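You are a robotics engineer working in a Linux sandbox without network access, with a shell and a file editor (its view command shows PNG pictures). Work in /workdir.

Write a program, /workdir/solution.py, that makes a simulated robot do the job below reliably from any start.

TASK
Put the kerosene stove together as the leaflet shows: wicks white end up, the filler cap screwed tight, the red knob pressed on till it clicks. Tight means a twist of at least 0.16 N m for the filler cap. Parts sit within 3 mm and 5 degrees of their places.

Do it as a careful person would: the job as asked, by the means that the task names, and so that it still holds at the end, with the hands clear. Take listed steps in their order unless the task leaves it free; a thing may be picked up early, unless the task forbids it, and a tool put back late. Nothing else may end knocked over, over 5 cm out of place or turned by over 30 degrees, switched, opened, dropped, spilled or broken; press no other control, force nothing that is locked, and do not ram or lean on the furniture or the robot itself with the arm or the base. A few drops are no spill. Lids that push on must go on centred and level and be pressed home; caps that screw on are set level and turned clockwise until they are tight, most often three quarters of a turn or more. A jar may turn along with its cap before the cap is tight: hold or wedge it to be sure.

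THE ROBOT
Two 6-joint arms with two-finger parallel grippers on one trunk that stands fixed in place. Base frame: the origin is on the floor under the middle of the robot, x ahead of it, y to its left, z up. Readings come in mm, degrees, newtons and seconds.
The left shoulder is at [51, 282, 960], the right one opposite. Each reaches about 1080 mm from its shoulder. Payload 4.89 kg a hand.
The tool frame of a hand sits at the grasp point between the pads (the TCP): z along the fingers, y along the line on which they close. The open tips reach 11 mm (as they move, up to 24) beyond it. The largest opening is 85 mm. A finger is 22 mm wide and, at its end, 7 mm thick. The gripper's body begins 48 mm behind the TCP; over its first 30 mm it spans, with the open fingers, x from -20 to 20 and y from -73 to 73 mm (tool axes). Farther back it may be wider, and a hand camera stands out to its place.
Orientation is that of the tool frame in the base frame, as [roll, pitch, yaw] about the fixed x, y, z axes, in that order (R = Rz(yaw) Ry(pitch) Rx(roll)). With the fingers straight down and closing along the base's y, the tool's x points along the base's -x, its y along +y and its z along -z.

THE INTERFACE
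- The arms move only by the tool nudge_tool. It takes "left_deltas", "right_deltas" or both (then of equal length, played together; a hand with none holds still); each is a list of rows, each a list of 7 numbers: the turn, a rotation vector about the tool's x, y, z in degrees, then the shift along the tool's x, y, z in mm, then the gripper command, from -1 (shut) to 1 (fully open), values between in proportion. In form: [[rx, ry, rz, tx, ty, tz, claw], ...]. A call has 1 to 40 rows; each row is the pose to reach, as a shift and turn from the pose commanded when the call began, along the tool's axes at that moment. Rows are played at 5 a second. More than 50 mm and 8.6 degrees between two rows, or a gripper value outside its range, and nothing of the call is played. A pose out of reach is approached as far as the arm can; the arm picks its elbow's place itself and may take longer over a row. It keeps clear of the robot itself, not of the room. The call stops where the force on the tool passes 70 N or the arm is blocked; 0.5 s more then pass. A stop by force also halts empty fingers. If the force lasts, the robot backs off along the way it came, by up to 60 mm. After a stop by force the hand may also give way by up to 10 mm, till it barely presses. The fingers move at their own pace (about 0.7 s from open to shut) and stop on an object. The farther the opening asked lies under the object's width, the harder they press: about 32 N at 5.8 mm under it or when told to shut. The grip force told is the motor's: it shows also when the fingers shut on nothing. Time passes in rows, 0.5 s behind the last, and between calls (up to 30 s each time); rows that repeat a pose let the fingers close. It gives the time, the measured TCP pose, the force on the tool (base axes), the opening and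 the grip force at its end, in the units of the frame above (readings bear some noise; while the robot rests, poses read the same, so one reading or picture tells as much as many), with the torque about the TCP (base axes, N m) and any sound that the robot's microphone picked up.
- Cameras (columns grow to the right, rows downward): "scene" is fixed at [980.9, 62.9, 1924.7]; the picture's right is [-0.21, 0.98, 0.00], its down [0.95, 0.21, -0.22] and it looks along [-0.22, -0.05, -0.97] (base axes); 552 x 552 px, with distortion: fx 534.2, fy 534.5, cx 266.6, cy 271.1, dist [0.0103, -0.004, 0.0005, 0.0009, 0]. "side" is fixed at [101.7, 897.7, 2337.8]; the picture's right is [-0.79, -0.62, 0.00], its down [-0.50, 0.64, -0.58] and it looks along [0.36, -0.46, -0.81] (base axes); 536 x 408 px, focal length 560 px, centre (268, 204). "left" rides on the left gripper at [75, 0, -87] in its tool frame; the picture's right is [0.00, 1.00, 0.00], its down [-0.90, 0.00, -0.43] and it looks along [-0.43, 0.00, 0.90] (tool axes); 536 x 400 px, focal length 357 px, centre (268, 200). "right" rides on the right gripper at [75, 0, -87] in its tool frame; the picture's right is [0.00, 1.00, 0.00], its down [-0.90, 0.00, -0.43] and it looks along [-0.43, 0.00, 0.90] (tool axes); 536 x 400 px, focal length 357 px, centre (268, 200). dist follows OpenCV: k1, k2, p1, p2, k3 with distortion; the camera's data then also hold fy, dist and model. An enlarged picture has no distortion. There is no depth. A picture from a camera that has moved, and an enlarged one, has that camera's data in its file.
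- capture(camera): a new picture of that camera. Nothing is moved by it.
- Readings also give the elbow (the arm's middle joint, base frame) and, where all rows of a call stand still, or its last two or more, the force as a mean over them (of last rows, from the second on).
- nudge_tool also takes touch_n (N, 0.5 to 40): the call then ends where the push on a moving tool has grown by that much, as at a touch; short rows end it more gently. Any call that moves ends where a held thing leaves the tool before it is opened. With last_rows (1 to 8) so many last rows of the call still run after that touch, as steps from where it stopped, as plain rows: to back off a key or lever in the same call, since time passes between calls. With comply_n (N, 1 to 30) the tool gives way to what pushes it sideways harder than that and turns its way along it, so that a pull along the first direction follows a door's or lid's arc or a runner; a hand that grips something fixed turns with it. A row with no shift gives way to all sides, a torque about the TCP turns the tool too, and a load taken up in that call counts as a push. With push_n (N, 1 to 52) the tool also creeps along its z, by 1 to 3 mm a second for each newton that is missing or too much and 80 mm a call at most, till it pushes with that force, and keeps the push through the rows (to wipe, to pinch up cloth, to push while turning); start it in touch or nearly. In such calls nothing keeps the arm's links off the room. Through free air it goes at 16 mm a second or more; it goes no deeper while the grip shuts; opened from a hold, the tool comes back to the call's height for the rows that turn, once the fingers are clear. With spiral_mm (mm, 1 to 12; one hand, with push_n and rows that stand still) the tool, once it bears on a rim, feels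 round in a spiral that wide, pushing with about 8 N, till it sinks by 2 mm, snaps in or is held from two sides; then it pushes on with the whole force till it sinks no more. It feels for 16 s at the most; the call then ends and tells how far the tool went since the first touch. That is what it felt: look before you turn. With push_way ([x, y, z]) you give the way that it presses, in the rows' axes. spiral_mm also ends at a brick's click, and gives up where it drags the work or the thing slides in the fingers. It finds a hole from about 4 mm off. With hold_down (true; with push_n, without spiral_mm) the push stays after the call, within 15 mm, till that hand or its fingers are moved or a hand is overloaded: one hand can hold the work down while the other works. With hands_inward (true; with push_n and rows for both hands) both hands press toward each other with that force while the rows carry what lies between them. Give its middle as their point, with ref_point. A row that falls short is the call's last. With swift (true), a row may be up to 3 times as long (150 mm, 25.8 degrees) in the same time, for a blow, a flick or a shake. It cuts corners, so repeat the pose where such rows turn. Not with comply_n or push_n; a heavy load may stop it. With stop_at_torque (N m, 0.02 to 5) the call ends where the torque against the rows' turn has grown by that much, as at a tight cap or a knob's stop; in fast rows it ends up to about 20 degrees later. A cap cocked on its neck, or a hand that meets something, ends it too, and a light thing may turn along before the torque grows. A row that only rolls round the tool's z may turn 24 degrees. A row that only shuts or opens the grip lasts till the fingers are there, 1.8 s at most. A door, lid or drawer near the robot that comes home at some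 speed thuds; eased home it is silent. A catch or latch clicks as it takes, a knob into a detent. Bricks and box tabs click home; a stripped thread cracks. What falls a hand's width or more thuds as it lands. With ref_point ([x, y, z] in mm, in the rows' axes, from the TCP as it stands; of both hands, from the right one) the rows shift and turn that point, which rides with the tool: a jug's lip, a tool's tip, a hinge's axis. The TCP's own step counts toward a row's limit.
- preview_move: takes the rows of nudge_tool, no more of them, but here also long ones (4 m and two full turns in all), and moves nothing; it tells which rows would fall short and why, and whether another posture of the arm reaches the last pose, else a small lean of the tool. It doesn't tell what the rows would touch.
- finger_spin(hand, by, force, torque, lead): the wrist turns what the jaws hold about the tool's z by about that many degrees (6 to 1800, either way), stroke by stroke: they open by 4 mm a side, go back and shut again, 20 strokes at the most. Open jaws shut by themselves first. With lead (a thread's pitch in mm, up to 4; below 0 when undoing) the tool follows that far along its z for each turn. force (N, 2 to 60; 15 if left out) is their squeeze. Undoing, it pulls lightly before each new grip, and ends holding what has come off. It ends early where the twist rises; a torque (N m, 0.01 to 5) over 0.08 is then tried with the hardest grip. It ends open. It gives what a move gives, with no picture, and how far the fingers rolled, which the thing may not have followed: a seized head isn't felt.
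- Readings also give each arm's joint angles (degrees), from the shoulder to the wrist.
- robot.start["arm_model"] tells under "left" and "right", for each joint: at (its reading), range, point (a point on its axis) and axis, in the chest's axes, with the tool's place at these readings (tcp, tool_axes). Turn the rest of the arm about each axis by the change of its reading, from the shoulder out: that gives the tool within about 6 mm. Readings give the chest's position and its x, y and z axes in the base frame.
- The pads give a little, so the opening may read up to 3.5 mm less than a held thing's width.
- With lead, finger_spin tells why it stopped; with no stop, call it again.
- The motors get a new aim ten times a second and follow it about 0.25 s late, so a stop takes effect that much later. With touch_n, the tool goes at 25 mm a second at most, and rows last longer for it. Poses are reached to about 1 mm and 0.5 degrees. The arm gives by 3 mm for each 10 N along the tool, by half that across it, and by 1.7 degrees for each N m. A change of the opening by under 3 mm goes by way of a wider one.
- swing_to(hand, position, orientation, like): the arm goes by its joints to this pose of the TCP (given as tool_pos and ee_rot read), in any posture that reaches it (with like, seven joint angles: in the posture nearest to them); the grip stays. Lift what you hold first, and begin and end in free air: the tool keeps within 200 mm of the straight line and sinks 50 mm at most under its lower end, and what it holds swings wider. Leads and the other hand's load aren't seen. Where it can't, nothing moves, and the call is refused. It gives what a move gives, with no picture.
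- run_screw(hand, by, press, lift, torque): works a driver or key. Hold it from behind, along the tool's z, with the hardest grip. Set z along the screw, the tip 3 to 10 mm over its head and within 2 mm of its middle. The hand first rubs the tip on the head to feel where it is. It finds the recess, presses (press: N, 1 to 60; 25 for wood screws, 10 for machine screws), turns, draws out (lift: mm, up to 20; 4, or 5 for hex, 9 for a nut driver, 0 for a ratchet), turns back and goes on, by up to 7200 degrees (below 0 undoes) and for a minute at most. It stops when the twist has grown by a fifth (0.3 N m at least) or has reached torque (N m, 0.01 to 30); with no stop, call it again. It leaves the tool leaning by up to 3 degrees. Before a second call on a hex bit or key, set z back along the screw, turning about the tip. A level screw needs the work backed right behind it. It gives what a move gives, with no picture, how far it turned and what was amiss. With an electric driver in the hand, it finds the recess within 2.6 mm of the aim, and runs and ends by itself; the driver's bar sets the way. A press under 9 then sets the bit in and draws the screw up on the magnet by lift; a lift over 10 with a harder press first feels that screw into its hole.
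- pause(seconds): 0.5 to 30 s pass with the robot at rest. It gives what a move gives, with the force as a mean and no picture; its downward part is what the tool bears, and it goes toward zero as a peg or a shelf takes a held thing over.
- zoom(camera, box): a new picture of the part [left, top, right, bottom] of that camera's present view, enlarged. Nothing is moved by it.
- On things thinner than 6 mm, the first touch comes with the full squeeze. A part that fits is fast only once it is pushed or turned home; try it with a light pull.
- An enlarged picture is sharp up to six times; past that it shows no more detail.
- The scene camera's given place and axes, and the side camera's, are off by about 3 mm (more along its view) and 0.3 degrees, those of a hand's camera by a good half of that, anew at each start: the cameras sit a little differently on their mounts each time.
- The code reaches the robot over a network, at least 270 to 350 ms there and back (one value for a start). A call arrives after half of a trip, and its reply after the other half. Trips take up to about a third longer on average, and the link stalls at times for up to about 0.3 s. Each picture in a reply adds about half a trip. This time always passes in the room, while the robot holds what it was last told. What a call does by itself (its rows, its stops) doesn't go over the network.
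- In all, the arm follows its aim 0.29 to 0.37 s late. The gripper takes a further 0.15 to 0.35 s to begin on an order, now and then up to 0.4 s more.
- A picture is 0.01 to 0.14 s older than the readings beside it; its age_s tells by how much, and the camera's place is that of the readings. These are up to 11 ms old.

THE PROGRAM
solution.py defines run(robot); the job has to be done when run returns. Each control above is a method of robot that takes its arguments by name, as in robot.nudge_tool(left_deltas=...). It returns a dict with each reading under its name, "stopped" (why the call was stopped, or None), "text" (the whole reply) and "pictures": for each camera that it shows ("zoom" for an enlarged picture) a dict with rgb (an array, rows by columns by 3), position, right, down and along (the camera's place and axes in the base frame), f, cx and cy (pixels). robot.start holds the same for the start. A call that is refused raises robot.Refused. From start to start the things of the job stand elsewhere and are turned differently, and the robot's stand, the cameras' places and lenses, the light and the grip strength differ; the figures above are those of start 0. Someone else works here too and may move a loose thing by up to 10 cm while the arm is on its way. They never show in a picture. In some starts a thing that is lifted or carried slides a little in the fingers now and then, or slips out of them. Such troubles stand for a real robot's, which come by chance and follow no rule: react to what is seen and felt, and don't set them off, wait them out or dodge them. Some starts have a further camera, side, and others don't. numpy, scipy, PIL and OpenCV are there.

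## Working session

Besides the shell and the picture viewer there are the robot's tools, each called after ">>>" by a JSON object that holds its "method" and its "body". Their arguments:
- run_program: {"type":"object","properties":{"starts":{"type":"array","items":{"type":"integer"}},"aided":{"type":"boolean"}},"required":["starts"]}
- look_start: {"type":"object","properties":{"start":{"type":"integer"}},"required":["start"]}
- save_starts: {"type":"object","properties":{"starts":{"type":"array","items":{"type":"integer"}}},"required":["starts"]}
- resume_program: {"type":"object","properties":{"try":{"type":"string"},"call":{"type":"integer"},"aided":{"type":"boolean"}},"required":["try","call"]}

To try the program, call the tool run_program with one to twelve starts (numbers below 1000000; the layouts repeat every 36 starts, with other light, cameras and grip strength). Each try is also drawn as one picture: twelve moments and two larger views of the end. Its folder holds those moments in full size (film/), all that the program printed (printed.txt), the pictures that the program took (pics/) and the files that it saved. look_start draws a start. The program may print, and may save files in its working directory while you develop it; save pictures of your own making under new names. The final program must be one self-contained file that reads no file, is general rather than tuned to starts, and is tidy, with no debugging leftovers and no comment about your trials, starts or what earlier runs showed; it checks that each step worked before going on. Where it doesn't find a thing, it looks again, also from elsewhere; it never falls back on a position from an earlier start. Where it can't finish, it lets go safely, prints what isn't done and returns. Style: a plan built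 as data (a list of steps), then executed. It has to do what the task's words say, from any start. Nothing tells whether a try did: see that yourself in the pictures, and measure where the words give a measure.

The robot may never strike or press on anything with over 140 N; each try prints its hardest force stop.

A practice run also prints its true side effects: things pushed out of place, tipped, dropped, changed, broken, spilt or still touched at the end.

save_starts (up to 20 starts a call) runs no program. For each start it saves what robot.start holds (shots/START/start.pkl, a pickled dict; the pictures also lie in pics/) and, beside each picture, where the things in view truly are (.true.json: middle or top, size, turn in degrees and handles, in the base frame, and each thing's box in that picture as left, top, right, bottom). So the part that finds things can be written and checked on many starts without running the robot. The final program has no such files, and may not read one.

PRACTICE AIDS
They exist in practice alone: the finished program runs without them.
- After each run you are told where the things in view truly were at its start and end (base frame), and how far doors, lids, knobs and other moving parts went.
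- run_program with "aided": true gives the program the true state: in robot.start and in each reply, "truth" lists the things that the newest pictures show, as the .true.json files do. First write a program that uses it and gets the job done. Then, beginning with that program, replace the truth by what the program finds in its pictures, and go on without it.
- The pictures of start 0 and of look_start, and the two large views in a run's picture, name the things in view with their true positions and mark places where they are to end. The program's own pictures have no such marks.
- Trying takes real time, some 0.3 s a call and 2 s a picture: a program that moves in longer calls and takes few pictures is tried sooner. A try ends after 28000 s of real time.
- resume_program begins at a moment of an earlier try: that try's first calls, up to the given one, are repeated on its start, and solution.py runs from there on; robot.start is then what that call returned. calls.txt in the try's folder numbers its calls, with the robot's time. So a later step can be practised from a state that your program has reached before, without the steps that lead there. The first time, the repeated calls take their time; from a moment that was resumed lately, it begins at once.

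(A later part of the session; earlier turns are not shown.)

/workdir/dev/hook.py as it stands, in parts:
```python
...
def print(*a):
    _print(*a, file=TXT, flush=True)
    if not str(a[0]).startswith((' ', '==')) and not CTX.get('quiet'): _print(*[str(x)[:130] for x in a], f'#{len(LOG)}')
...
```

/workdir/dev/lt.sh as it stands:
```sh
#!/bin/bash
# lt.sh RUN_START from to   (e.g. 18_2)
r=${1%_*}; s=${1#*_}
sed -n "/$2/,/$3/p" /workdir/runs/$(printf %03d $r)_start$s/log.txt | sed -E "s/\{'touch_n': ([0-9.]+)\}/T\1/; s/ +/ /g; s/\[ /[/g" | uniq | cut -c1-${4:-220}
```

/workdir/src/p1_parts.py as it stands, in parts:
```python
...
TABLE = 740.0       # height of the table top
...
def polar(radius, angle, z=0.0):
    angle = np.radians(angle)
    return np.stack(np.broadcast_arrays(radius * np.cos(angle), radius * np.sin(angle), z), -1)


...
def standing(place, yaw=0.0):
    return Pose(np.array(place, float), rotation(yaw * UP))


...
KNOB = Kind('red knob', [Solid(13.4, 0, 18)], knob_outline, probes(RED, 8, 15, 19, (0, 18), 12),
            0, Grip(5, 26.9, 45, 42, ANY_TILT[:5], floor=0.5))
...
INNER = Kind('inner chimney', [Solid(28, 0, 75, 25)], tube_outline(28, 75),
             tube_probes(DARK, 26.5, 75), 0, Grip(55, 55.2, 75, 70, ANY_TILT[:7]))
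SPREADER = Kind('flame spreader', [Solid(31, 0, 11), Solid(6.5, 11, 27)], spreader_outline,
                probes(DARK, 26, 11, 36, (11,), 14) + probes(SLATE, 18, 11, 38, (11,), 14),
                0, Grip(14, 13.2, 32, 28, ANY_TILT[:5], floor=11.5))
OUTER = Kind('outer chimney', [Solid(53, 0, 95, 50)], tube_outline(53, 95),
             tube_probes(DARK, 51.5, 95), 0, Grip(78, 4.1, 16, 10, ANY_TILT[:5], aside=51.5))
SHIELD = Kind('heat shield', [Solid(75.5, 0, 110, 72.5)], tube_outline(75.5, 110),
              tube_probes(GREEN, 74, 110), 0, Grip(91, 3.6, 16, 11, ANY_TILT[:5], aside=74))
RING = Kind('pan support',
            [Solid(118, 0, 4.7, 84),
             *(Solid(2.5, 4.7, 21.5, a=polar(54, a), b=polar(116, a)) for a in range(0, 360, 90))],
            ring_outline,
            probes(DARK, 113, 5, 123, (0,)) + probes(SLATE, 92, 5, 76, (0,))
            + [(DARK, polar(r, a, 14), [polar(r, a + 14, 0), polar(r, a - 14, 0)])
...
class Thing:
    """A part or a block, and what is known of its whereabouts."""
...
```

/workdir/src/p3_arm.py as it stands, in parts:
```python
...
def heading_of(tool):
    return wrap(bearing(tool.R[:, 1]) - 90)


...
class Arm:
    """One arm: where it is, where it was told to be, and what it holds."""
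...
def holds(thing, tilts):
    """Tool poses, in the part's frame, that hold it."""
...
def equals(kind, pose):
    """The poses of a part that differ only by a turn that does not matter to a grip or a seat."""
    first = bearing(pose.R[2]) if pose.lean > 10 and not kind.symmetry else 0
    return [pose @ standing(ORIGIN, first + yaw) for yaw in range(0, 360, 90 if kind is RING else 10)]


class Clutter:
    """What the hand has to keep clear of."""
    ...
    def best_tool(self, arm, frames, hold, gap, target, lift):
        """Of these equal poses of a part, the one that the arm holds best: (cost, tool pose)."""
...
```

>>> {"method": "run_program", "body": {"starts": [192,193,194,195,196,197,198,199,200,201,202,203]}}

```text
start 192: the program ran to its end; ended at 1205 s after 515 calls; force stops 0; side effects: none; picture: runs/032_start192/film.png
truly, at the start (base frame, mm): stove tank middle [880.0, 42.0, 794.0], turned -87.0 degrees; wick middle [671.0, -151.0, 766.0], turned -79.0 degrees; wick middle [678.0, -186.0, 766.0], turned -79.0 degrees; wick middle [685.0, -222.0, 766.0], turned -79.0 degrees; wick middle [691.0, -257.0, 766.0], turned -79.0 degrees; wick middle [708.0, -144.0, 766.0], turned -79.0 degrees; wick middle [715.0, -179.0, 766.0], turned -79.0 degrees; wick middle [722.0, -214.0, 766.0], turned -79.0 degrees; wick middle [729.0, -250.0, 766.0], turned -79.0 degrees; inner chimney middle [780.0, -467.0, 777.0], turned 101.0 degrees; outer chimney middle [996.0, -366.0, 787.0], turned 79.0 degrees; heat shield middle [910.0, -182.0, 795.0], turned -90.0 degrees; flame spreader middle [811.0, -347.0, 753.0], turned -171.0 degrees; stove post middle [675.0, 470.0, 818.0], turned -93.0 degrees; stove post middle [672.0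, 424.0, 818.0], turned -93.0 degrees; stove post middle [670.0, 379.0, 818.0], turned -93.0 degrees
truly, at the end (base frame, mm): stove tank middle [810.0, 18.0, 794.0], turned -87.0 degrees; wick middle [775.0, 0.0, 846.0], turned -117.0 degrees; wick middle [797.0, -19.0, 846.0], turned -66.0 degrees; wick middle [823.0, 54.0, 846.0], turned -85.0 degrees; wick middle [845.0, 34.0, 846.0], turned 14.0 degrees; inner chimney middle [809.0, 17.0, 877.0], turned 132.0 degrees; outer chimney middle [811.0, 17.0, 872.0], turned 112.0 degrees; heat shield middle [810.0, 17.0, 870.0], turned -66.0 degrees; flame spreader middle [809.0, 18.0, 920.0], turned -147.0 degrees; stove post middle [734.0, 86.0, 888.0], turned -122.0 degrees; stove post middle [878.0, 94.0, 888.0], turned -126.0 degrees; stove post middle [886.0, -50.0, 888.0], turned -127.0 degrees; stove post middle [743.0, -59.0, 888.0], turned -127.0 degrees; pan support middle [810.0, 18.0, 961.0], turned -177.0 degrees; filler cap middle [804.0, 118.0, 826.0], turned 159.0 degrees; wick knob middle [709.0, 12.0, 831.0], turned 61.0 degrees
bring the tank within reach: the tank is not where it was expected #18
press the red knob on: the red knob slipped out of the fingers #39
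set the inner chimney on: the inner chimney slipped out of the fingers #122
The stove is put together. #196
END 992s real #196

start 193: the program ran to its end; ended at 1172 s after 492 calls; force stops 0; side effects: none; picture: runs/032_start193/film.png
truly, at the start (base frame, mm): stove tank middle [882.0, -5.0, 794.0], turned 88.0 degrees; wick middle [671.0, -136.0, 766.0], turned -85.0 degrees; wick middle [674.0, -172.0, 766.0], turned -85.0 degrees; wick middle [677.0, -208.0, 766.0], turned -85.0 degrees; wick middle [680.0, -244.0, 766.0], turned -85.0 degrees; wick middle [709.0, -133.0, 766.0], turned -85.0 degrees; wick middle [712.0, -169.0, 766.0], turned -85.0 degrees; wick middle [715.0, -205.0, 766.0], turned -85.0 degrees; wick middle [718.0, -241.0, 766.0], turned -85.0 degrees; inner chimney middle [811.0, -462.0, 777.0], turned -78.0 degrees; outer chimney middle [966.0, -455.0, 787.0], turned 175.0 degrees; heat shield middle [989.0, -240.0, 795.0], turned 96.0 degrees; flame spreader middle [845.0, -340.0, 753.0], turned 119.0 degrees; stove post middle [676.0, 383.0, 818.0], turned -93.0 degrees; stove post middle [673.0, 337.0, 818.0], turned -93.0 degrees; stove post middle [671.0, 291.0, 818.0], turned -93.0 degrees
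truly, at the end (base frame, mm): stove tank middle [805.0, 16.0, 794.0], turned 88.0 degrees; wick middle [841.0, 30.0, 846.0], turned -61.0 degrees; wick middle [820.0, 52.0, 846.0], turned -51.0 degrees; wick middle [791.0, 53.0, 846.0], turned -60.0 degrees; wick middle [768.0, 2.0, 846.0], turned -32.0 degrees; wick middle [769.0, 33.0, 846.0], turned -112.0 degrees; wick middle [789.0, -19.0, 846.0], turned -152.0 degrees; wick middle [819.0, -21.0, 846.0], turned -122.0 degrees; wick middle [840.0, 0.0, 846.0], turned -32.0 degrees; inner chimney middle [804.0, 17.0, 877.0], turned -50.0 degrees; outer chimney middle [805.0, 15.0, 872.0], turned -157.0 degrees; heat shield middle [804.0, 16.0, 870.0], turned 95.0 degrees; flame spreader middle [804.0, 17.0, 920.0], turned 137.0 degrees; stove post middle [875.0, -58.0, 888.0], turned -122.0 degrees; stove post middle [730.0, -54.0, 888.0], turned -131.0 degrees; stove post middle [735.0, 91.0, 888.0], turned -102.0 degrees
The stove is put together. #165
END 963s real #165

start 194: the program ran to its end; ended at 1186 s after 499 calls; force stops 0; side effects: none; picture: runs/032_start194/film.png
truly, at the start (base frame, mm): stove tank middle [930.0, 47.0, 794.0], turned -92.0 degrees; wick middle [710.0, -128.0, 766.0], turned -83.0 degrees; wick middle [714.0, -164.0, 766.0], turned -83.0 degrees; wick middle [719.0, -200.0, 766.0], turned -83.0 degrees; wick middle [723.0, -235.0, 766.0], turned -83.0 degrees; wick middle [747.0, -123.0, 766.0], turned -83.0 degrees; wick middle [752.0, -159.0, 766.0], turned -83.0 degrees; wick middle [756.0, -195.0, 766.0], turned -83.0 degrees; wick middle [761.0, -231.0, 766.0], turned -83.0 degrees; inner chimney middle [805.0, -451.0, 777.0],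 turned -112.0 degrees; outer chimney middle [965.0, -434.0, 787.0], turned 9.0 degrees; heat shield middle [1029.0, -232.0, 795.0], turned -2.0 degrees; flame spreader middle [867.0, -250.0, 753.0], turned -32.0 degrees; stove post middle [746.0, 448.0, 818.0], turned -92.0 degrees; stove post middle [744.0, 402.0, 818.0], turned -92.0 degrees; stove post middle [742.0, 356.0, 818.0], turned -92.0 degrees
truly, at the end (base frame, mm): stove tank middle [803.0, 47.0, 794.0], turned -76.0 degrees; wick middle [772.0, 24.0, 846.0], turned -116.0 degrees; wick middle [797.0, 8.0, 846.0], turned -52.0 degrees; wick middle [826.0, 15.0, 846.0], turned -22.0 degrees; wick middle [835.0, 70.0, 846.0], turned -16.0 degrees; wick middle [842.0, 41.0, 846.0], turned -107.0 degrees; wick middle [809.0, 85.0, 846.0], turned -66.0 degrees; inner chimney middle [803.0, 47.0, 877.0], turned -78.0 degrees; outer chimney middle [804.0, 48.0, 872.0], turned 41.0 degrees; heat shield middle [804.0, 46.0, 870.0], turned 12.0 degrees; flame spreader middle [803.0, 47.0, 920.0], turned -9.0 degrees; stove post middle [716.0, 100.0, 888.0], turned -125.0 degrees; stove post middle [856.0, 134.0, 888.0], turned -106.0 degrees; stove post middle [890.0, -6.0, 888.0], turned -119.0 degrees; stove post middle [750.0, -40.0, 888.0], turned -116.0 degrees; pan support middle [803.0, 46.0, 961.0], turned -76.0 degrees
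bring the tank within reach: the tank is not where it was expected #19
set the outer chimney on: the outer chimney slipped out of the fingers #125
The stove is put together. #183
END 956s real #183

start 195: the program ran to its end; ended at 1126 s after 474 calls; force stops 0; side effects: none; picture: runs/032_start195/film.png
truly, at the start (base frame, mm): stove tank middle [864.0, 49.0, 794.0], turned -178.0 degrees; wick middle [659.0, -128.0, 766.0], turned -95.0 degrees; wick middle [655.0, -164.0, 766.0], turned -95.0 degrees; wick middle [652.0, -200.0, 766.0], turned -95.0 degrees; wick middle [649.0, -236.0, 766.0], turned -95.0 degrees; wick middle [696.0, -132.0, 766.0], turned -95.0 degrees; wick middle [693.0, -168.0, 766.0], turned -95.0 degrees; wick middle [690.0, -204.0, 766.0], turned -95.0 degrees; wick middle [686.0, -239.0, 766.0], turned -95.0 degrees; inner chimney middle [792.0, -171.0, 777.0], turned -72.0 degrees; outer chimney middle [1128.0, -305.0, 787.0], turned 146.0 degrees; heat shield middle [960.0, -179.0, 795.0], turned -91.0 degrees; flame spreader middle [782.0, -332.0, 753.0], turned -71.0 degrees; stove post middle [688.0, 504.0, 818.0], turned -93.0 degrees; stove post middle [685.0, 458.0, 818.0], turned -93.0 degrees; stove post middle [683.0, 412.0, 818.0], turned -93.0 degrees
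truly, at the end (base frame, mm): stove tank middle [761.0, 48.0, 794.0], turned -135.0 degrees; wick middle [726.0, 63.0, 846.0], turned -117.0 degrees; wick middle [725.0, 34.0, 846.0], turned -76.0 degrees; wick middle [797.0, 33.0, 846.0], turned -116.0 degrees; wick middle [798.0, 63.0, 846.0], turned -75.0 degrees; wick middle [746.0, 84.0, 846.0], turned -79.0 degrees; inner chimney middle [761.0, 49.0, 877.0], turned -57.0 degrees; outer chimney middle [761.0, 48.0, 872.0], turned -177.0 degrees; heat shield middle [760.0, 48.0, 870.0], turned -67.0 degrees; flame spreader middle [761.0, 50.0, 920.0], turned -47.0 degrees; stove post middle [762.0, 150.0, 888.0], turned -124.0 degrees; stove post middle [863.0, 48.0, 888.0], turned -125.0 degrees; stove post middle [761.0, -53.0, 888.0], turned -135.0 degrees; stove post middle [659.0, 49.0, 888.0], turned -126.0 degrees; pan support middle [762.0, 48.0, 961.0], turned 135.0 degrees; filler cap middle [833.0, 119.0, 826.0], turned -112.0 degrees
put on None [936.3 -374.7 740.0 lean 0.0 yaw 0.0] #113
The stove is put together. #165
END 933s real #165

start 196: the program ran to its end; ended at 1195 s after 515 calls; force stops 0; side effects: none; picture: runs/032_start196/film.png
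truly, at the start (base frame, mm): stove tank middle [873.0, 34.0, 794.0], turned -91.0 degrees; wick middle [737.0, -131.0, 766.0], turned -88.0 degrees; wick middle [738.0, -167.0, 766.0], turned -88.0 degrees; wick middle [740.0, -203.0, 766.0], turned -88.0 degrees; wick middle [741.0, -239.0, 766.0], turned -88.0 degrees; wick middle [775.0, -129.0, 766.0], turned -88.0 degrees; wick middle [776.0, -165.0, 766.0], turned -88.0 degrees; wick middle [778.0, -201.0, 766.0], turned -88.0 degrees; wick middle [779.0, -237.0, 766.0], turned -88.0 degrees; inner chimney middle [851.0, -474.0, 777.0], turned 120.0 degrees; outer chimney middle [1131.0, -344.0, 787.0], turned 80.0 degrees; heat shield middle [939.0, -230.0, 795.0], turned -89.0 degrees; flame spreader middle [798.0, -355.0, 753.0], turned -85.0 degrees; stove post middle [683.0, 394.0, 818.0], turned -89.0 degrees; stove post middle [684.0, 348.0, 818.0], turned -89.0 degrees; stove post middle [685.0, 302.0, 818.0], turned -89.0 degrees
truly, at the end (base frame, mm): stove tank middle [774.0, 61.0, 794.0], turned -91.0 degrees; wick middle [738.0, 46.0, 846.0], turned -111.0 degrees; wick middle [759.0, 25.0, 846.0], turned -70.0 degrees; wick middle [810.0, 75.0, 846.0], turned -81.0 degrees; wick middle [789.0, 97.0, 846.0], turned -162.0 degrees; wick middle [760.0, 97.0, 846.0], turned -112.0 degrees; inner chimney middle [774.0, 62.0, 877.0], turned 156.0 degrees; outer chimney middle [775.0, 61.0, 872.0], turned 108.0 degrees; heat shield middle [774.0, 61.0, 870.0], turned -71.0 degrees; flame spreader middle [774.0, 63.0, 920.0], turned -46.0 degrees; stove post middle [704.0, 134.0, 888.0], turned -111.0 degrees; stove post middle [848.0, 132.0, 888.0], turned -90.0 degrees; stove post middle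 [845.0, -13.0, 888.0], turned -122.0 degrees; stove post middle [701.0, -10.0, 888.0], turned -111.0 degrees; pan support middle [774.0, 61.0, 961.0], turned -1.0 degrees; filler cap middle [776.0, 162.0, 826.0], turned -144.0 degrees
bring the tank within reach: the tank is not where it was expected #15
put on None [939.9 -423.6 740.0 lean 0.0 yaw 0.0] #127
The stove is put together. #184
END 1005s real #184

start 197: the program ran to its end; ended at 2188 s after 869 calls; force stops 0; side effects: none; picture: runs/032_start197/film.png
truly, at the start (base frame, mm): stove tank middle [861.0, 118.0, 794.0], turned -88.0 degrees; wick middle [794.0, -68.0, 766.0], turned -104.0 degrees; wick middle [767.0, -172.0, 766.0], turned -104.0 degrees; wick middle [830.0, -77.0, 766.0], turned -104.0 degrees; wick middle [813.0, -147.0, 766.0], turned -104.0 degrees; wick middle [804.0, -182.0, 766.0], turned -104.0 degrees; inner chimney middle [840.0, -335.0, 777.0], turned 144.0 degrees; outer chimney middle [977.0, -318.0, 787.0], turned -83.0 degrees; heat shield middle [982.0, -140.0, 795.0], turned 94.0 degrees; flame spreader middle [741.0, -332.0, 753.0], turned 3.0 degrees; stove post middle [752.0, 502.0, 818.0], turned -115.0 degrees; stove post middle [733.0, 460.0, 818.0], turned -115.0 degrees; stove post middle [714.0, 418.0, 818.0], turned -115.0 degrees; stove post middle [695.0, 376.0, 818.0], turned -115.0 degrees; pan support middle [934.0, 411.0, 751.0], turned -89.0 degrees; filler cap middle [670.0, 10.0, 748.0], turned 132.0 degrees
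truly, at the end (base frame, mm): stove tank middle [742.0, 123.0, 794.0], turned -87.0 degrees; wick middle [785.0, -103.0, 766.0], turned -104.0 degrees; wick middle [776.0, -138.0, 766.0], turned -104.0 degrees; wick middle [767.0, -172.0, 766.0], turned -104.0 degrees; wick middle [822.0, -112.0, 766.0], turned -104.0 degrees; wick middle [813.0, -147.0, 766.0], turned -104.0 degrees; wick middle [804.0, -182.0, 766.0], turned -104.0 degrees; inner chimney middle [840.0, -335.0, 777.0], turned 144.0 degrees; outer chimney middle [977.0, -318.0, 787.0], turned -83.0 degrees; heat shield middle [982.0, -140.0, 795.0], turned 94.0 degrees; flame spreader middle [741.0, -332.0, 753.0], turned 3.0 degrees; stove post middle [752.0, 502.0, 818.0], turned -115.0 degrees; stove post middle [733.0, 460.0, 818.0], turned -115.0 degrees; stove post middle [714.0, 418.0, 818.0], turned -115.0 degrees; stove post middle [695.0, 376.0, 818.0], turned -115.0 degrees; pan support middle [934.0, 411.0, 751.0], turned -89.0 degrees
screw the filler cap on: the filler cap slipped out of the fingers #34
screw the filler cap on: the filler cap does not go onto its seat #60
put on None [710.6 -50.9 740.0 lean 0.0 yaw 0.0] #61
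screw the filler cap on: the filler cap does not go onto its seat #84
put on None [711.1 -51.2 740.0 lean 0.0 yaw 0.0] #85
screw the filler cap on: the filler cap does not go onto its seat #108
put on None [712.1 -52.7 740.0 lean 0.0 yaw 0.0] #109
screw the filler cap on: the filler cap does not go onto its seat #132
put on None [714.0 -53.8 740.0 lean 0.0 yaw 0.0] #133
screw the filler cap on: the filler cap does not go onto its seat #156
put on None [715.0 -54.5 740.0 lean 0.0 yaw 0.0] #157
screw the filler cap on: the filler cap does not go onto its seat #180
put on None [716.9 -54.4 740.0 lean 0.0 yaw 0.0] #181
screw the filler cap on: the filler cap does not go onto its seat #204
put on None [719.5 -54.6 740.0 lean 0.0 yaw 0.0] #205
screw the filler cap on: the filler cap does not go onto its seat #228
put on None [721.7 -56.7 740.0 lean 0.0 yaw 0.0] #229
screw the filler cap on: the filler cap is not where it was expected #241
screw the filler cap on: the filler cap does not go onto its seat #264
put on None [649.2 -42.2 740.0 lean 0.0 yaw 0.0] #265
screw the filler cap on: the filler cap does not go onto its seat #288
put on None [651.2 -43.1 740.0 lean 0.0 yaw 0.0] #289
Not done: screw the filler cap on; bring the tank within reach; put wick 1 in; put wick 2 in; put wick 3 in; put wick 4 in; put wi #289
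END 1683s real #289

start 198: the program ran to its end; ended at 1172 s after 463 calls; force stops 0; side effects: none; picture: runs/032_start198/film.png
truly, at the start (base frame, mm): stove tank middle [934.0, -67.0, 794.0], turned -86.0 degrees; wick middle [742.0, -251.0, 766.0], turned -98.0 degrees; wick middle [737.0, -287.0, 766.0], turned -98.0 degrees; wick middle [732.0, -322.0, 766.0], turned -98.0 degrees; wick middle [727.0, -358.0, 766.0], turned -98.0 degrees; wick middle [779.0, -256.0, 766.0], turned -98.0 degrees; wick middle [775.0, -292.0, 766.0], turned -98.0 degrees; wick middle [770.0, -327.0, 766.0], turned -98.0 degrees; wick middle [765.0, -363.0, 766.0], turned -98.0 degrees; inner chimney middle [772.0, -530.0, 777.0], turned -22.0 degrees; outer chimney middle [965.0, -478.0, 787.0], turned -17.0 degrees; heat shield middle [993.0, -310.0, 795.0], turned 83.0 degrees; flame spreader middle [734.0, -79.0, 753.0], turned -68.0 degrees; stove post middle [713.0, 348.0, 818.0], turned -89.0 degrees; stove post middle [715.0, 302.0, 818.0], turned -89.0 degrees; stove post middle [716.0, 256.0, 818.0], turned -89.0 degrees
truly, at the end (base frame, mm): stove tank middle [919.0, -26.0, 794.0], turned -52.0 degrees; wick middle [899.0, -60.0, 846.0], turned -122.0 degrees; wick middle [929.0, -64.0, 846.0], turned -42.0 degrees; wick middle [952.0, -46.0, 846.0], turned -31.0 degrees; wick middle [956.0, -16.0, 846.0], turned -101.0 degrees; wick middle [938.0, 8.0, 846.0], turned -123.0 degrees; wick middle [908.0, 11.0, 846.0], turned -74.0 degrees; wick middle [884.0, -7.0, 846.0], turned -31.0 degrees; wick middle [881.0, -36.0, 846.0], turned -111.0 degrees; inner chimney middle [918.0, -25.0, 877.0], turned 15.0 degrees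; outer chimney middle [918.0, -26.0, 872.0], turned 21.0 degrees; heat shield middle [918.0, -27.0, 870.0], turned 99.0 degrees; flame spreader middle [917.0, -25.0, 920.0], turned -71.0 degrees; stove post middle [817.0, -14.0, 888.0], turned -112.0 degrees; stove post middle [931.0, 75.0, 888.0], turned -102.0 degrees; stove post middle [1020.0, -39.0, 888.0], turned -112.0 degrees
The stove is put together. #164
END 966s real #164

start 199: the program ran to its end; ended at 1000 s after 386 calls; force stops 0; side effects: none; picture: runs/032_start199/film.png
truly, at the start (base frame, mm): stove tank middle [806.0, 32.0, 794.0], turned -91.0 degrees; wick middle [685.0, -155.0, 766.0], turned -97.0 degrees; wick middle [681.0, -191.0, 766.0], turned -97.0 degrees; wick middle [677.0, -226.0, 766.0], turned -97.0 degrees; wick middle [673.0, -262.0, 766.0], turned -97.0 degrees; wick middle [723.0, -159.0, 766.0], turned -97.0 degrees; wick middle [719.0, -195.0, 766.0], turned -97.0 degrees; wick middle [715.0, -231.0, 766.0], turned -97.0 degrees; wick middle [711.0, -267.0, 766.0], turned -97.0 degrees; inner chimney middle [778.0, -351.0, 777.0], turned 114.0 degrees; outer chimney middle [1064.0, -412.0, 787.0], turned -1.0 degrees; heat shield middle [1084.0, -179.0, 795.0], turned 173.0 degrees; flame spreader middle [903.0, -170.0, 753.0], turned 69.0 degrees; stove post middle [681.0, 364.0, 818.0], turned -92.0 degrees; stove post middle [679.0, 318.0, 818.0], turned -92.0 degrees; stove post middle [678.0, 272.0, 818.0], turned -92.0 degrees
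truly, at the end (base frame, mm): stove tank middle [806.0, 32.0, 794.0], turned -91.0 degrees; wick middle [770.0, 18.0, 846.0], turned -121.0 degrees; wick middle [790.0, -3.0, 846.0], turned -59.0 degrees; wick middle [820.0, -4.0, 846.0], turned -122.0 degrees; wick middle [841.0, 17.0, 846.0], turned -83.0 degrees; wick middle [842.0, 46.0, 846.0], turned -82.0 degrees; wick middle [821.0, 69.0, 846.0], turned -61.0 degrees; wick middle [792.0, 69.0, 846.0], turned -116.0 degrees; wick middle [770.0, 48.0, 846.0], turned -42.0 degrees; inner chimney middle [805.0, 33.0, 877.0], turned 143.0 degrees; outer chimney middle [805.0, 32.0, 872.0], turned 38.0 degrees; heat shield middle [1137.0, -121.0, 795.0], turned 175.0 degrees; flame spreader middle [805.0, 33.0, 920.0], turned 76.0 degrees; stove post middle [681.0, 364.0, 818.0], turned -92.0 degrees; stove post middle [679.0, 318.0, 818.0], turned -92.0 degrees; stove post middle [678.0, 272.0, 818.0], turned -92.0 degrees
set the heat shield on: the heat shield is not where it was expected #115
set the heat shield on: there is no way to grip the heat shield #121
set the heat shield on: there is no way to grip the heat shield #127
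set the heat shield on: there is no way to grip the heat shield #133
set the heat shield on: there is no way to grip the heat shield #139
set the heat shield on: there is no way to grip the heat shield #145
set the heat shield on: there is no way to grip the heat shield #151
set the heat shield on: there is no way to grip the heat shield #157
set the heat shield on: there is no way to grip the heat shield #163
set the heat shield on: there is no way to grip the heat shield #169
set the heat shield on: there is no way to grip the heat shield #175
set the heat shield on: there is no way to grip the heat shield #181
Not done: set the heat shield on; put post 1 in; put post 2 in; put post 3 in; put post 4 in; lay the pan support on; take the han #181
END 1027s real #181

start 200: the program ran to its end; ended at 1155 s after 480 calls; force stops 0; side effects: none; picture: runs/032_start200/film.png
truly, at the start (base frame, mm): stove tank middle [884.0, -5.0, 794.0], turned -89.0 degrees; wick middle [746.0, -184.0, 766.0], turned -76.0 degrees; wick middle [755.0, -219.0, 766.0], turned -76.0 degrees; wick middle [764.0, -254.0, 766.0], turned -76.0 degrees; wick middle [772.0, -288.0, 766.0], turned -76.0 degrees; wick middle [782.0, -174.0, 766.0], turned -76.0 degrees; wick middle [791.0, -209.0, 766.0], turned -76.0 degrees; wick middle [800.0, -244.0, 766.0], turned -76.0 degrees; wick middle [809.0, -279.0, 766.0], turned -76.0 degrees; inner chimney middle [916.0, -495.0, 777.0], turned 137.0 degrees; outer chimney middle [1072.0, -532.0, 787.0], turned 135.0 degrees; heat shield middle [1082.0, -315.0, 795.0], turned -90.0 degrees; flame spreader middle [911.0, -406.0, 753.0], turned -95.0 degrees; stove post middle [728.0, 306.0, 818.0], turned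 -82.0 degrees; stove post middle [735.0, 261.0, 818.0], turned -82.0 degrees; stove post middle [742.0, 215.0, 818.0], turned -82.0 degrees
truly, at the end (base frame, mm): stove tank middle [847.0, 1.0, 794.0], turned -89.0 degrees; wick middle [812.0, -15.0, 846.0], turned -17.0 degrees; wick middle [833.0, -35.0, 846.0], turned -48.0 degrees; wick middle [883.0, -13.0, 846.0], turned -16.0 degrees; wick middle [861.0, 37.0, 846.0], turned -82.0 degrees; wick middle [863.0, -35.0, 846.0], turned -28.0 degrees; wick middle [883.0, 16.0, 846.0], turned 22.0 degrees; inner chimney middle [848.0, 1.0, 877.0], turned 168.0 degrees; outer chimney middle [847.0, 2.0, 872.0], turned 148.0 degrees; heat shield middle [847.0, 1.0, 870.0], turned -61.0 degrees; flame spreader middle [848.0, 0.0, 920.0], turned -63.0 degrees; stove post middle [773.0, 71.0, 888.0], turned -98.0 degrees; stove post middle [917.0, 75.0, 888.0], turned -98.0 degrees; stove post middle [921.0, -70.0, 888.0], turned -109.0 degrees; stove post middle [777.0, -74.0, 888.0], turned -108.0 degrees; pan support middle [848.0, 1.0, 961.0], turned -178.0 degrees
The stove is put together. #166
END 948s real #166

start 201: the program ran to its end; ended at 1139 s after 463 calls; force stops 0; side effects: none; picture: runs/032_start201/film.png
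truly, at the start (base frame, mm): stove tank middle [864.0, 44.0, 794.0], turned -100.0 degrees; wick middle [690.0, -225.0, 766.0], turned -99.0 degrees; wick middle [685.0, -260.0, 766.0], turned -99.0 degrees; wick middle [679.0, -296.0, 766.0], turned -99.0 degrees; wick middle [673.0, -331.0, 766.0], turned -99.0 degrees; wick middle [728.0, -231.0, 766.0], turned -99.0 degrees; wick middle [722.0, -266.0, 766.0], turned -99.0 degrees; wick middle [716.0, -302.0, 766.0], turned -99.0 degrees; wick middle [711.0, -337.0, 766.0], turned -99.0 degrees; inner chimney middle [899.0, -478.0, 777.0], turned 71.0 degrees; outer chimney middle [1075.0, -448.0, 787.0], turned -124.0 degrees; heat shield middle [879.0, -262.0, 795.0], turned -122.0 degrees; flame spreader middle [646.0, -113.0, 753.0], turned -71.0 degrees; stove post middle [670.0, 427.0, 818.0], turned -94.0 degrees; stove post middle [667.0, 381.0, 818.0], turned -94.0 degrees; stove post middle [663.0, 335.0, 818.0], turned -94.0 degrees
truly, at the end (base frame, mm): stove tank middle [827.0, -14.0, 794.0], turned -99.0 degrees; wick middle [789.0, -23.0, 846.0], turned -118.0 degrees; wick middle [807.0, -47.0, 846.0], turned -159.0 degrees; wick middle [865.0, -4.0, 846.0], turned -89.0 degrees; wick middle [847.0, 20.0, 846.0], turned -159.0 degrees; wick middle [817.0, 25.0, 846.0], turned -121.0 degrees; wick middle [794.0, 7.0, 846.0], turned -39.0 degrees; inner chimney middle [826.0, -13.0, 877.0], turned 101.0 degrees; outer chimney middle [826.0, -14.0, 872.0], turned -83.0 degrees; heat shield middle [827.0, -14.0, 870.0], turned -111.0 degrees; flame spreader middle [826.0, -13.0, 920.0], turned -70.0 degrees; stove post middle [767.0, 68.0, 888.0], turned -128.0 degrees; stove post middle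 [909.0, 47.0, 888.0], turned -119.0 degrees; stove post middle [887.0, -96.0, 888.0], turned -130.0 degrees; stove post middle [745.0, -74.0, 888.0], turned -103.0 degrees; pan support middle [828.0, -13.0, 961.0], turned 171.0 degrees
The stove is put together. #163
END 923s real #163

start 202: the program ran to its end; ended at 1125 s after 463 calls; force stops 0; side effects: none; picture: runs/032_start202/film.png
truly, at the start (base frame, mm): stove tank middle [832.0, 98.0, 794.0], turned -91.0 degrees; wick middle [699.0, -124.0, 766.0], turned -105.0 degrees; wick middle [690.0, -159.0, 766.0], turned -105.0 degrees; wick middle [681.0, -194.0, 766.0], turned -105.0 degrees; wick middle [671.0, -229.0, 766.0], turned -105.0 degrees; wick middle [736.0, -134.0, 766.0], turned -105.0 degrees; wick middle [727.0, -169.0, 766.0], turned -105.0 degrees; wick middle [717.0, -204.0, 766.0], turned -105.0 degrees; wick middle [708.0, -239.0, 766.0], turned -105.0 degrees; inner chimney middle [932.0, -425.0, 777.0], turned -12.0 degrees; outer chimney middle [1058.0, -342.0, 787.0], turned 119.0 degrees; heat shield middle [873.0, -147.0, 795.0], turned -105.0 degrees; flame spreader middle [753.0, -354.0, 753.0], turned -161.0 degrees; stove post middle [667.0, 495.0, 818.0], turned -92.0 degrees; stove post middle [665.0, 449.0, 818.0], turned -92.0 degrees; stove post middle [664.0, 403.0, 818.0], turned -92.0 degrees
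truly, at the end (base frame, mm): stove tank middle [772.0, 77.0, 794.0], turned -89.0 degrees; wick middle [736.0, 61.0, 846.0], turned -110.0 degrees; wick middle [758.0, 41.0, 846.0], turned -149.0 degrees; wick middle [808.0, 92.0, 846.0], turned -79.0 degrees; wick middle [786.0, 113.0, 846.0], turned -67.0 degrees; inner chimney middle [773.0, 76.0, 877.0], turned 28.0 degrees; outer chimney middle [773.0, 76.0, 872.0], turned 131.0 degrees; heat shield middle [772.0, 78.0, 870.0], turned -74.0 degrees; flame spreader middle [773.0, 75.0, 920.0], turned -130.0 degrees; stove post middle [699.0, 148.0, 888.0], turned -118.0 degrees; stove post middle [843.0, 150.0, 888.0], turned -110.0 degrees; stove post middle [846.0, 6.0, 888.0], turned -120.0 degrees; stove post middle [702.0, 3.0, 888.0], turned -120.0 degrees; pan support middle [773.0, 76.0, 961.0], turned 91.0 degrees; filler cap middle [771.0, 178.0, 826.0], turned -60.0 degrees; wick knob middle [671.0, 75.0, 831.0], turned -165.0 degrees
The stove is put together. #160
END 914s real #160

start 203: the program ran to its end; ended at 1159 s after 483 calls; force stops 0; side effects: none; picture: runs/032_start203/film.png
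truly, at the start (base frame, mm): stove tank middle [885.0, 71.0, 794.0], turned -3.0 degrees; wick middle [736.0, -160.0, 766.0], turned -71.0 degrees; wick middle [748.0, -194.0, 766.0], turned -71.0 degrees; wick middle [759.0, -228.0, 766.0], turned -71.0 degrees; wick middle [771.0, -262.0, 766.0], turned -71.0 degrees; wick middle [772.0, -148.0, 766.0], turned -71.0 degrees; wick middle [784.0, -182.0, 766.0], turned -71.0 degrees; wick middle [795.0, -216.0, 766.0], turned -71.0 degrees; wick middle [807.0, -250.0, 766.0], turned -71.0 degrees; inner chimney middle [903.0, -494.0, 777.0], turned -164.0 degrees; outer chimney middle [1031.0, -382.0, 787.0], turned 41.0 degrees; heat shield middle [926.0, -181.0, 795.0], turned -93.0 degrees; flame spreader middle [899.0, -355.0, 753.0], turned -101.0 degrees; stove post middle [753.0, 512.0, 818.0], turned -90.0 degrees; stove post middle [753.0, 466.0, 818.0], turned -90.0 degrees; stove post middle [753.0, 420.0, 818.0], turned -90.0 degrees
truly, at the end (base frame, mm): stove tank middle [796.0, 43.0, 794.0], turned -1.0 degrees; wick middle [811.0, 78.0, 846.0], turned -61.0 degrees; wick middle [832.0, 57.0, 846.0], turned 9.0 degrees; wick middle [760.0, 28.0, 846.0], turned 19.0 degrees; wick middle [781.0, 7.0, 846.0], turned -82.0 degrees; inner chimney middle [796.0, 42.0, 877.0], turned -135.0 degrees; outer chimney middle [796.0, 44.0, 872.0], turned 62.0 degrees; heat shield middle [796.0, 43.0, 870.0], turned -74.0 degrees; flame spreader middle [796.0, 41.0, 920.0], turned -83.0 degrees; stove post middle [723.0, -28.0, 888.0], turned -129.0 degrees; stove post middle [725.0, 116.0, 888.0], turned -111.0 degrees; stove post middle [869.0, 114.0, 888.0], turned -112.0 degrees; stove post middle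 [867.0, -31.0, 888.0], turned -122.0 degrees; pan support middle [797.0, 43.0, 961.0], turned 179.0 degrees; filler cap middle [695.0, 45.0, 826.0], turned -32.0 degrees; wick knob middle [794.0, -58.0, 831.0], turned -5.0 degrees
The stove is put together. #169
END 922s real #169
```

```bash
cd /workdir; dev/lt.sh 32_197 "== screw the" "does not go" 170 | grep -v "see \(pan\|heat\|wick\|post\|outer\|inner\|flame\|red\|tank\)" | head -48
```

```text
== screw the filler cap on (241s real, call 69)
 70r t160 n20 [399.9 -330.1 1040.3] F[-0.2 -1. -0.1] g41.3/0 
 71l t165 n18 [669.4 10.6 919.8] F[-0.3 -0.1 0.1] g46.6/0 
 see filler cap [32] 0.87/52 [670.3 9.5 740.0 lean 0.0 yaw 0.0]
 73l t172 n25 [670. 9.2 801.3] F[0.9 0.6 -0.2] g46.6/0 T4 
 see filler cap [33] 0.81/52 [670.8 9.1 740.0 lean 0.0 yaw 0.0]
 75l t175 n9 [671.1 8.1 768. ] F[-0.3 0.3 0.6] g46.6/0 T4 
 76l t177 n2 [671.1 8. 768.1] F[0.2 -1. 0.5] g29.1/26 
 GRASP filler cap left head 40 tilt 0 gap 29.1 hold [-0.3 0. 28. ]
 77l t180 n6 [671.7 8.8 800.5] F[-0.6 -0.2 -0.3] g29.1/26 T12 
 78l t182 n5 [673.1 9.7 933.5] F[0.4 -1. 0.1] g0.0/21 heard: thud
screw the filler cap on: the filler cap slipped out of the fingers
 79l t183 n3 [673.5 9.4 933.7] F[0.8 -0.2 0.4] g0.0/21 stopped in row 1 (left hand): the held thing left the tool; the commanded pose is now the measured one
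 80l t184 n3 [672. 11. 1018.3] F[-0.5 -0.6 0. ] g0.0/21 
 81l t189 n16 [400.4 329.8 1039.2] F[-0.2 0.3 -0.4] g0.0/21 
 survey filler cap [[709, -49]]
 see filler cap [43] 0.94/52 [709.4 -49.4 740.0 lean 0.0 yaw 0.0]
 92l t200 n15 [749.9 166.6 915.5] F[-0.9 0.3 -0.6] g62.8/0 
 94l t203 n6 [748.7 165.8 891.5] F[0.9 0.1 0.2] g62.8/0 T4 
 96l t207 n8 [749. 166.4 859.7] F[0.5 -0.1 0.1] g62.8/0 T4 
 97l t210 n2 [749. 166.4 861.2] F[1.6 -0.1 3.9] g48.0/26 
 GRASP tank left head -8 tilt 0 gap 48.0 hold [5.8 0. 119.7]
 98l t211 n3 [748.9 166.4 861.2] F[5.5 2. -9. ] g48.0/26 
 99l t214 n8 [748.1 122.3 861.5] F[-1.7 10.1 -6.4] g48.0/25 
 100l t215 n3 [748.2 122.2 861.5] F[-3.5 8.2 4.1] g48.0/26 
 101l t218 n2 [748.1 122.3 861.5] F[-0.1 0.1 0.2] g62.1/0 
 102l t219 n4 [748.4 118.4 893.3] F[0. -0.4 -0.4] g62.1/0 
 104l t224 n10 [708.4 -50. 879.8] F[-0.2 1.1 0. ] g46.8/0 
 see filler cap [47] 0.73/52 [710.1 -51.1 740.0 lean 0.0 yaw 0.0]
 106l t229 n17 [710.4 -51.5 801.5] F[-0.4 -0.5 0.1] g46.8/0 T4 
 see filler cap [48] 0.67/52 [710.6 -50.9 740.0 lean 0.0 yaw 0.0]
 108l t233 n9 [710.1 -51.4 768.5] F[-0.4 -0.8 0. ] g46.8/0 T4 
 109l t235 n2 [710. -51.4 768.6] F[0.3 -0.1 -0.3] g28.7/26 
 GRASP filler cap left head -70 tilt 0 gap 28.7 hold [0.5 0. 28.5]
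 110l t237 n6 [711. -50.4 799.9] F[0.1 -0.6 0.2] g28.7/26 T12 
 111l t239 n4 [710.3 -50.8 889.7] F[-1. 0.7 0.1] g28.7/26 
 112l t242 n11 [736.1 224.8 891.3] F[0.2 0. -0.9] g28.7/25 
 113r t246 n12 [606.1 -113.2 1093.4] F[0.2 0.1 0.2] g85.3/0 
 115l t249 n6 [737.3 224.3 870.1] F[0. 0.1 0.1] g28.7/26 T4 
 see filler cap [50, 51] 0.81/36 [737.0 225.6 843.6 lean 2.5 yaw 2.9]
 HELD filler cap True slid [0.8 0.5 -2. ] turn [2.6 0.2 -0. ] 
 118l t252 n2 [736.2 222.3 867.8] F[0.4 0.3 0.1] g28.7/26 
 119l t255 n21 [736. 222.3 857.7] F[0.5 -0.2 1. ] g28.7/26 T4 TOUCH@10
 120l t256 n15 [736. 222.2 857.7] F[0.4 -0.2 1.5] g28.7/26 T4 TOUCH@3
 121l t274 n3 [736.1 222.2 857.3] F[-2.6 -1.2 8.4] g28.7/26 {'push_n': 8, 'spiral_mm': 4} the left tool went since the first touch: [0.1, 0.4, -0.3]
 122l t275 n14 [736.3 222.1 856.7] F[0. -0.4 -0.2] g28.7/26 T4 TOUCH@4
 123l t277 n4 [736.3 222. 867.8] F[-0.1 0.2 0.6] g28.7/26 
 see filler cap [52, 53] 0.83/35 [736.6 223.2 842.0 lean 1.6 yaw 2.7]
```

```bash
cd /workdir; python dev/lv.py 32_197 "[32,33,43,47,48,51]" 3 1.0 raw
```

```text
(1072, 1608, 3)
```

View /tmp/v.png

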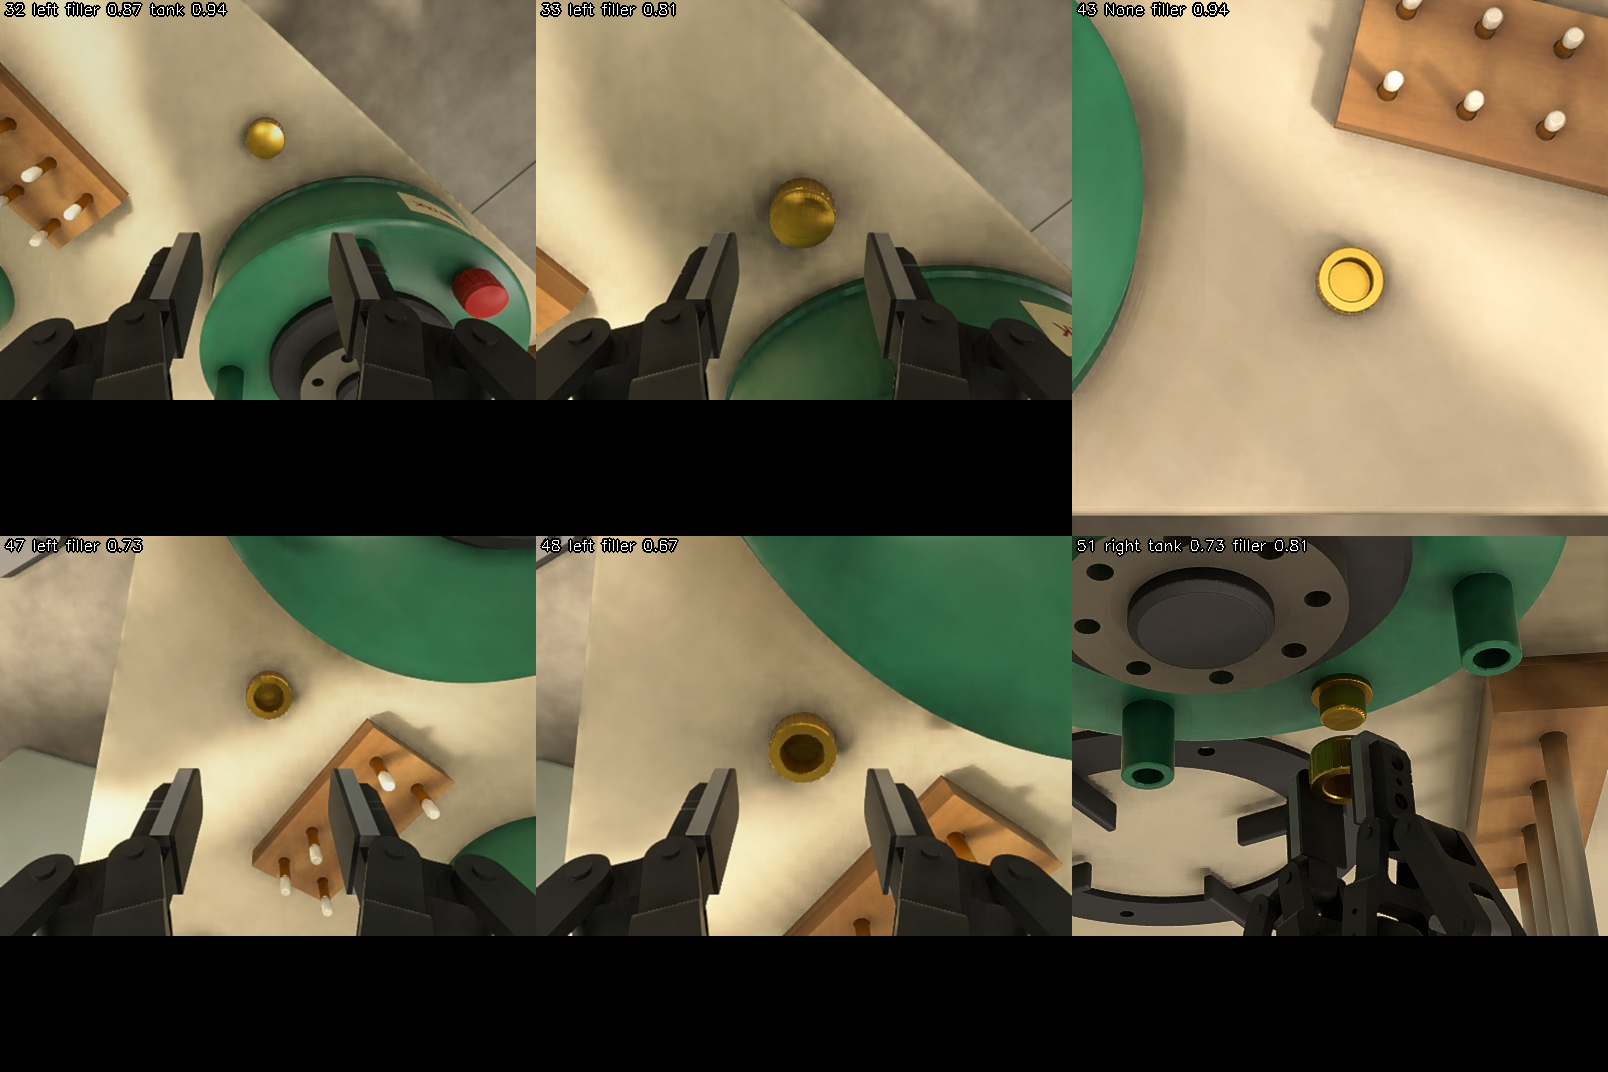

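```bash
cd /workdir; cd dev; cat > t_reach.py <<'E'
from lib import *
class R: start={'right_ee_rot':[180,0,180],'right_tool_pos':[500,-300,1000],'right_force':[0,0,0],'right_finger_gap':85}
arm=Arm(R,'right')
for kind in (SHIELD,OUTER,INNER,SPREADER,RING,KNOB):
    out=[]
    for tilt in (15,22,29,36,43,50,57,75,90):
        best=None
        for d in range(1200,900,-4):
            t=Thing(kind,standing(arm.base*[1,1,0]+polar(d,15,TABLE))); c=Clutter([t])
            r=[c.best_tool(arm,equals(kind,t.pose),h,kind.grip.approach,t,10) for _,h in holds(t,[tilt])]
            r=[x for x in r if x[0]<100]
            if r: best=(d,round(r[0][0]),round(heading_of(r[0][1])-15)); break
        out.append((tilt,best))
    print(kind.name,out)
E
python t_reach.py; grep -h "see heat shield" ../runs/032_start199/log.txt | tail -3; python lv.py 32_199 "[0,-1]" 2 1.2 raw; cat ../shots/0/*scene*.true.json 2>/dev/null | head -c 300
```

```text
heat shield [(15, (1012, 13, 45)), (22, (1032, 11, 35)), (29, (1052, 11, 35)), (36, (1072, 20, 25)), (43, (1088, 19, 25)), (50, (1100, 18, 25)), (57, (1108, 16, 25)), (75, None), (90, None)]
outer chimney [(15, (996, 11, 35)), (22, (1020, 10, 25)), (29, (1044, 11, 25)), (36, (1064, 17, 25)), (43, (1080, 20, 25)), (50, (1088, 19, 15)), (57, (1096, 18, 15)), (75, None), (90, None)]
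inner chimney [(15, (984, 9, -5)), (22, (1012, 9, -5)), (29, (1036, 8, -5)), (36, (1056, 8, -5)), (43, (1072, 8, -5)), (50, (1084, 9, -5)), (57, (1092, 10, 5)), (75, None), (90, None)]
flame spreader [(15, (988, 9, -5)), (22, (1012, 8, -5)), (29, (1040, 10, 5)), (36, (1060, 10, 5)), (43, (1072, 8, -5)), (50, (1084, 9, -5)), (57, None), (75, None), (90, None)]
pan support [(15, (1016, 22, 75)), (22, (1024, 24, 75)), (29, (1048, 9, -15)), (36, (1064, 9, -15)), (43, (1076, 9, -15)), (50, None), (57, None), (75, None), (90, None)]
red knob [(15, (988, 9, -5)), (22, (1016, 10, 5)), (29, (1036, 8, -5)), (36, (1056, 8, -5)), (43, (1072, 8, -5)), (50, None), (57, None), (75, None), (90, None)]
   see heat shield [165] 0.99/132 [1137.4 -121.7 740.0 lean 0.0 yaw 0.0]
   see heat shield [171] 0.99/132 [1137.4 -121.7 740.0 lean 0.0 yaw 0.0]
   see heat shield [177] 0.99/132 [1137.4 -121.7 740.0 lean 0.0 yaw 0.0]
(643, 1286, 3)
```

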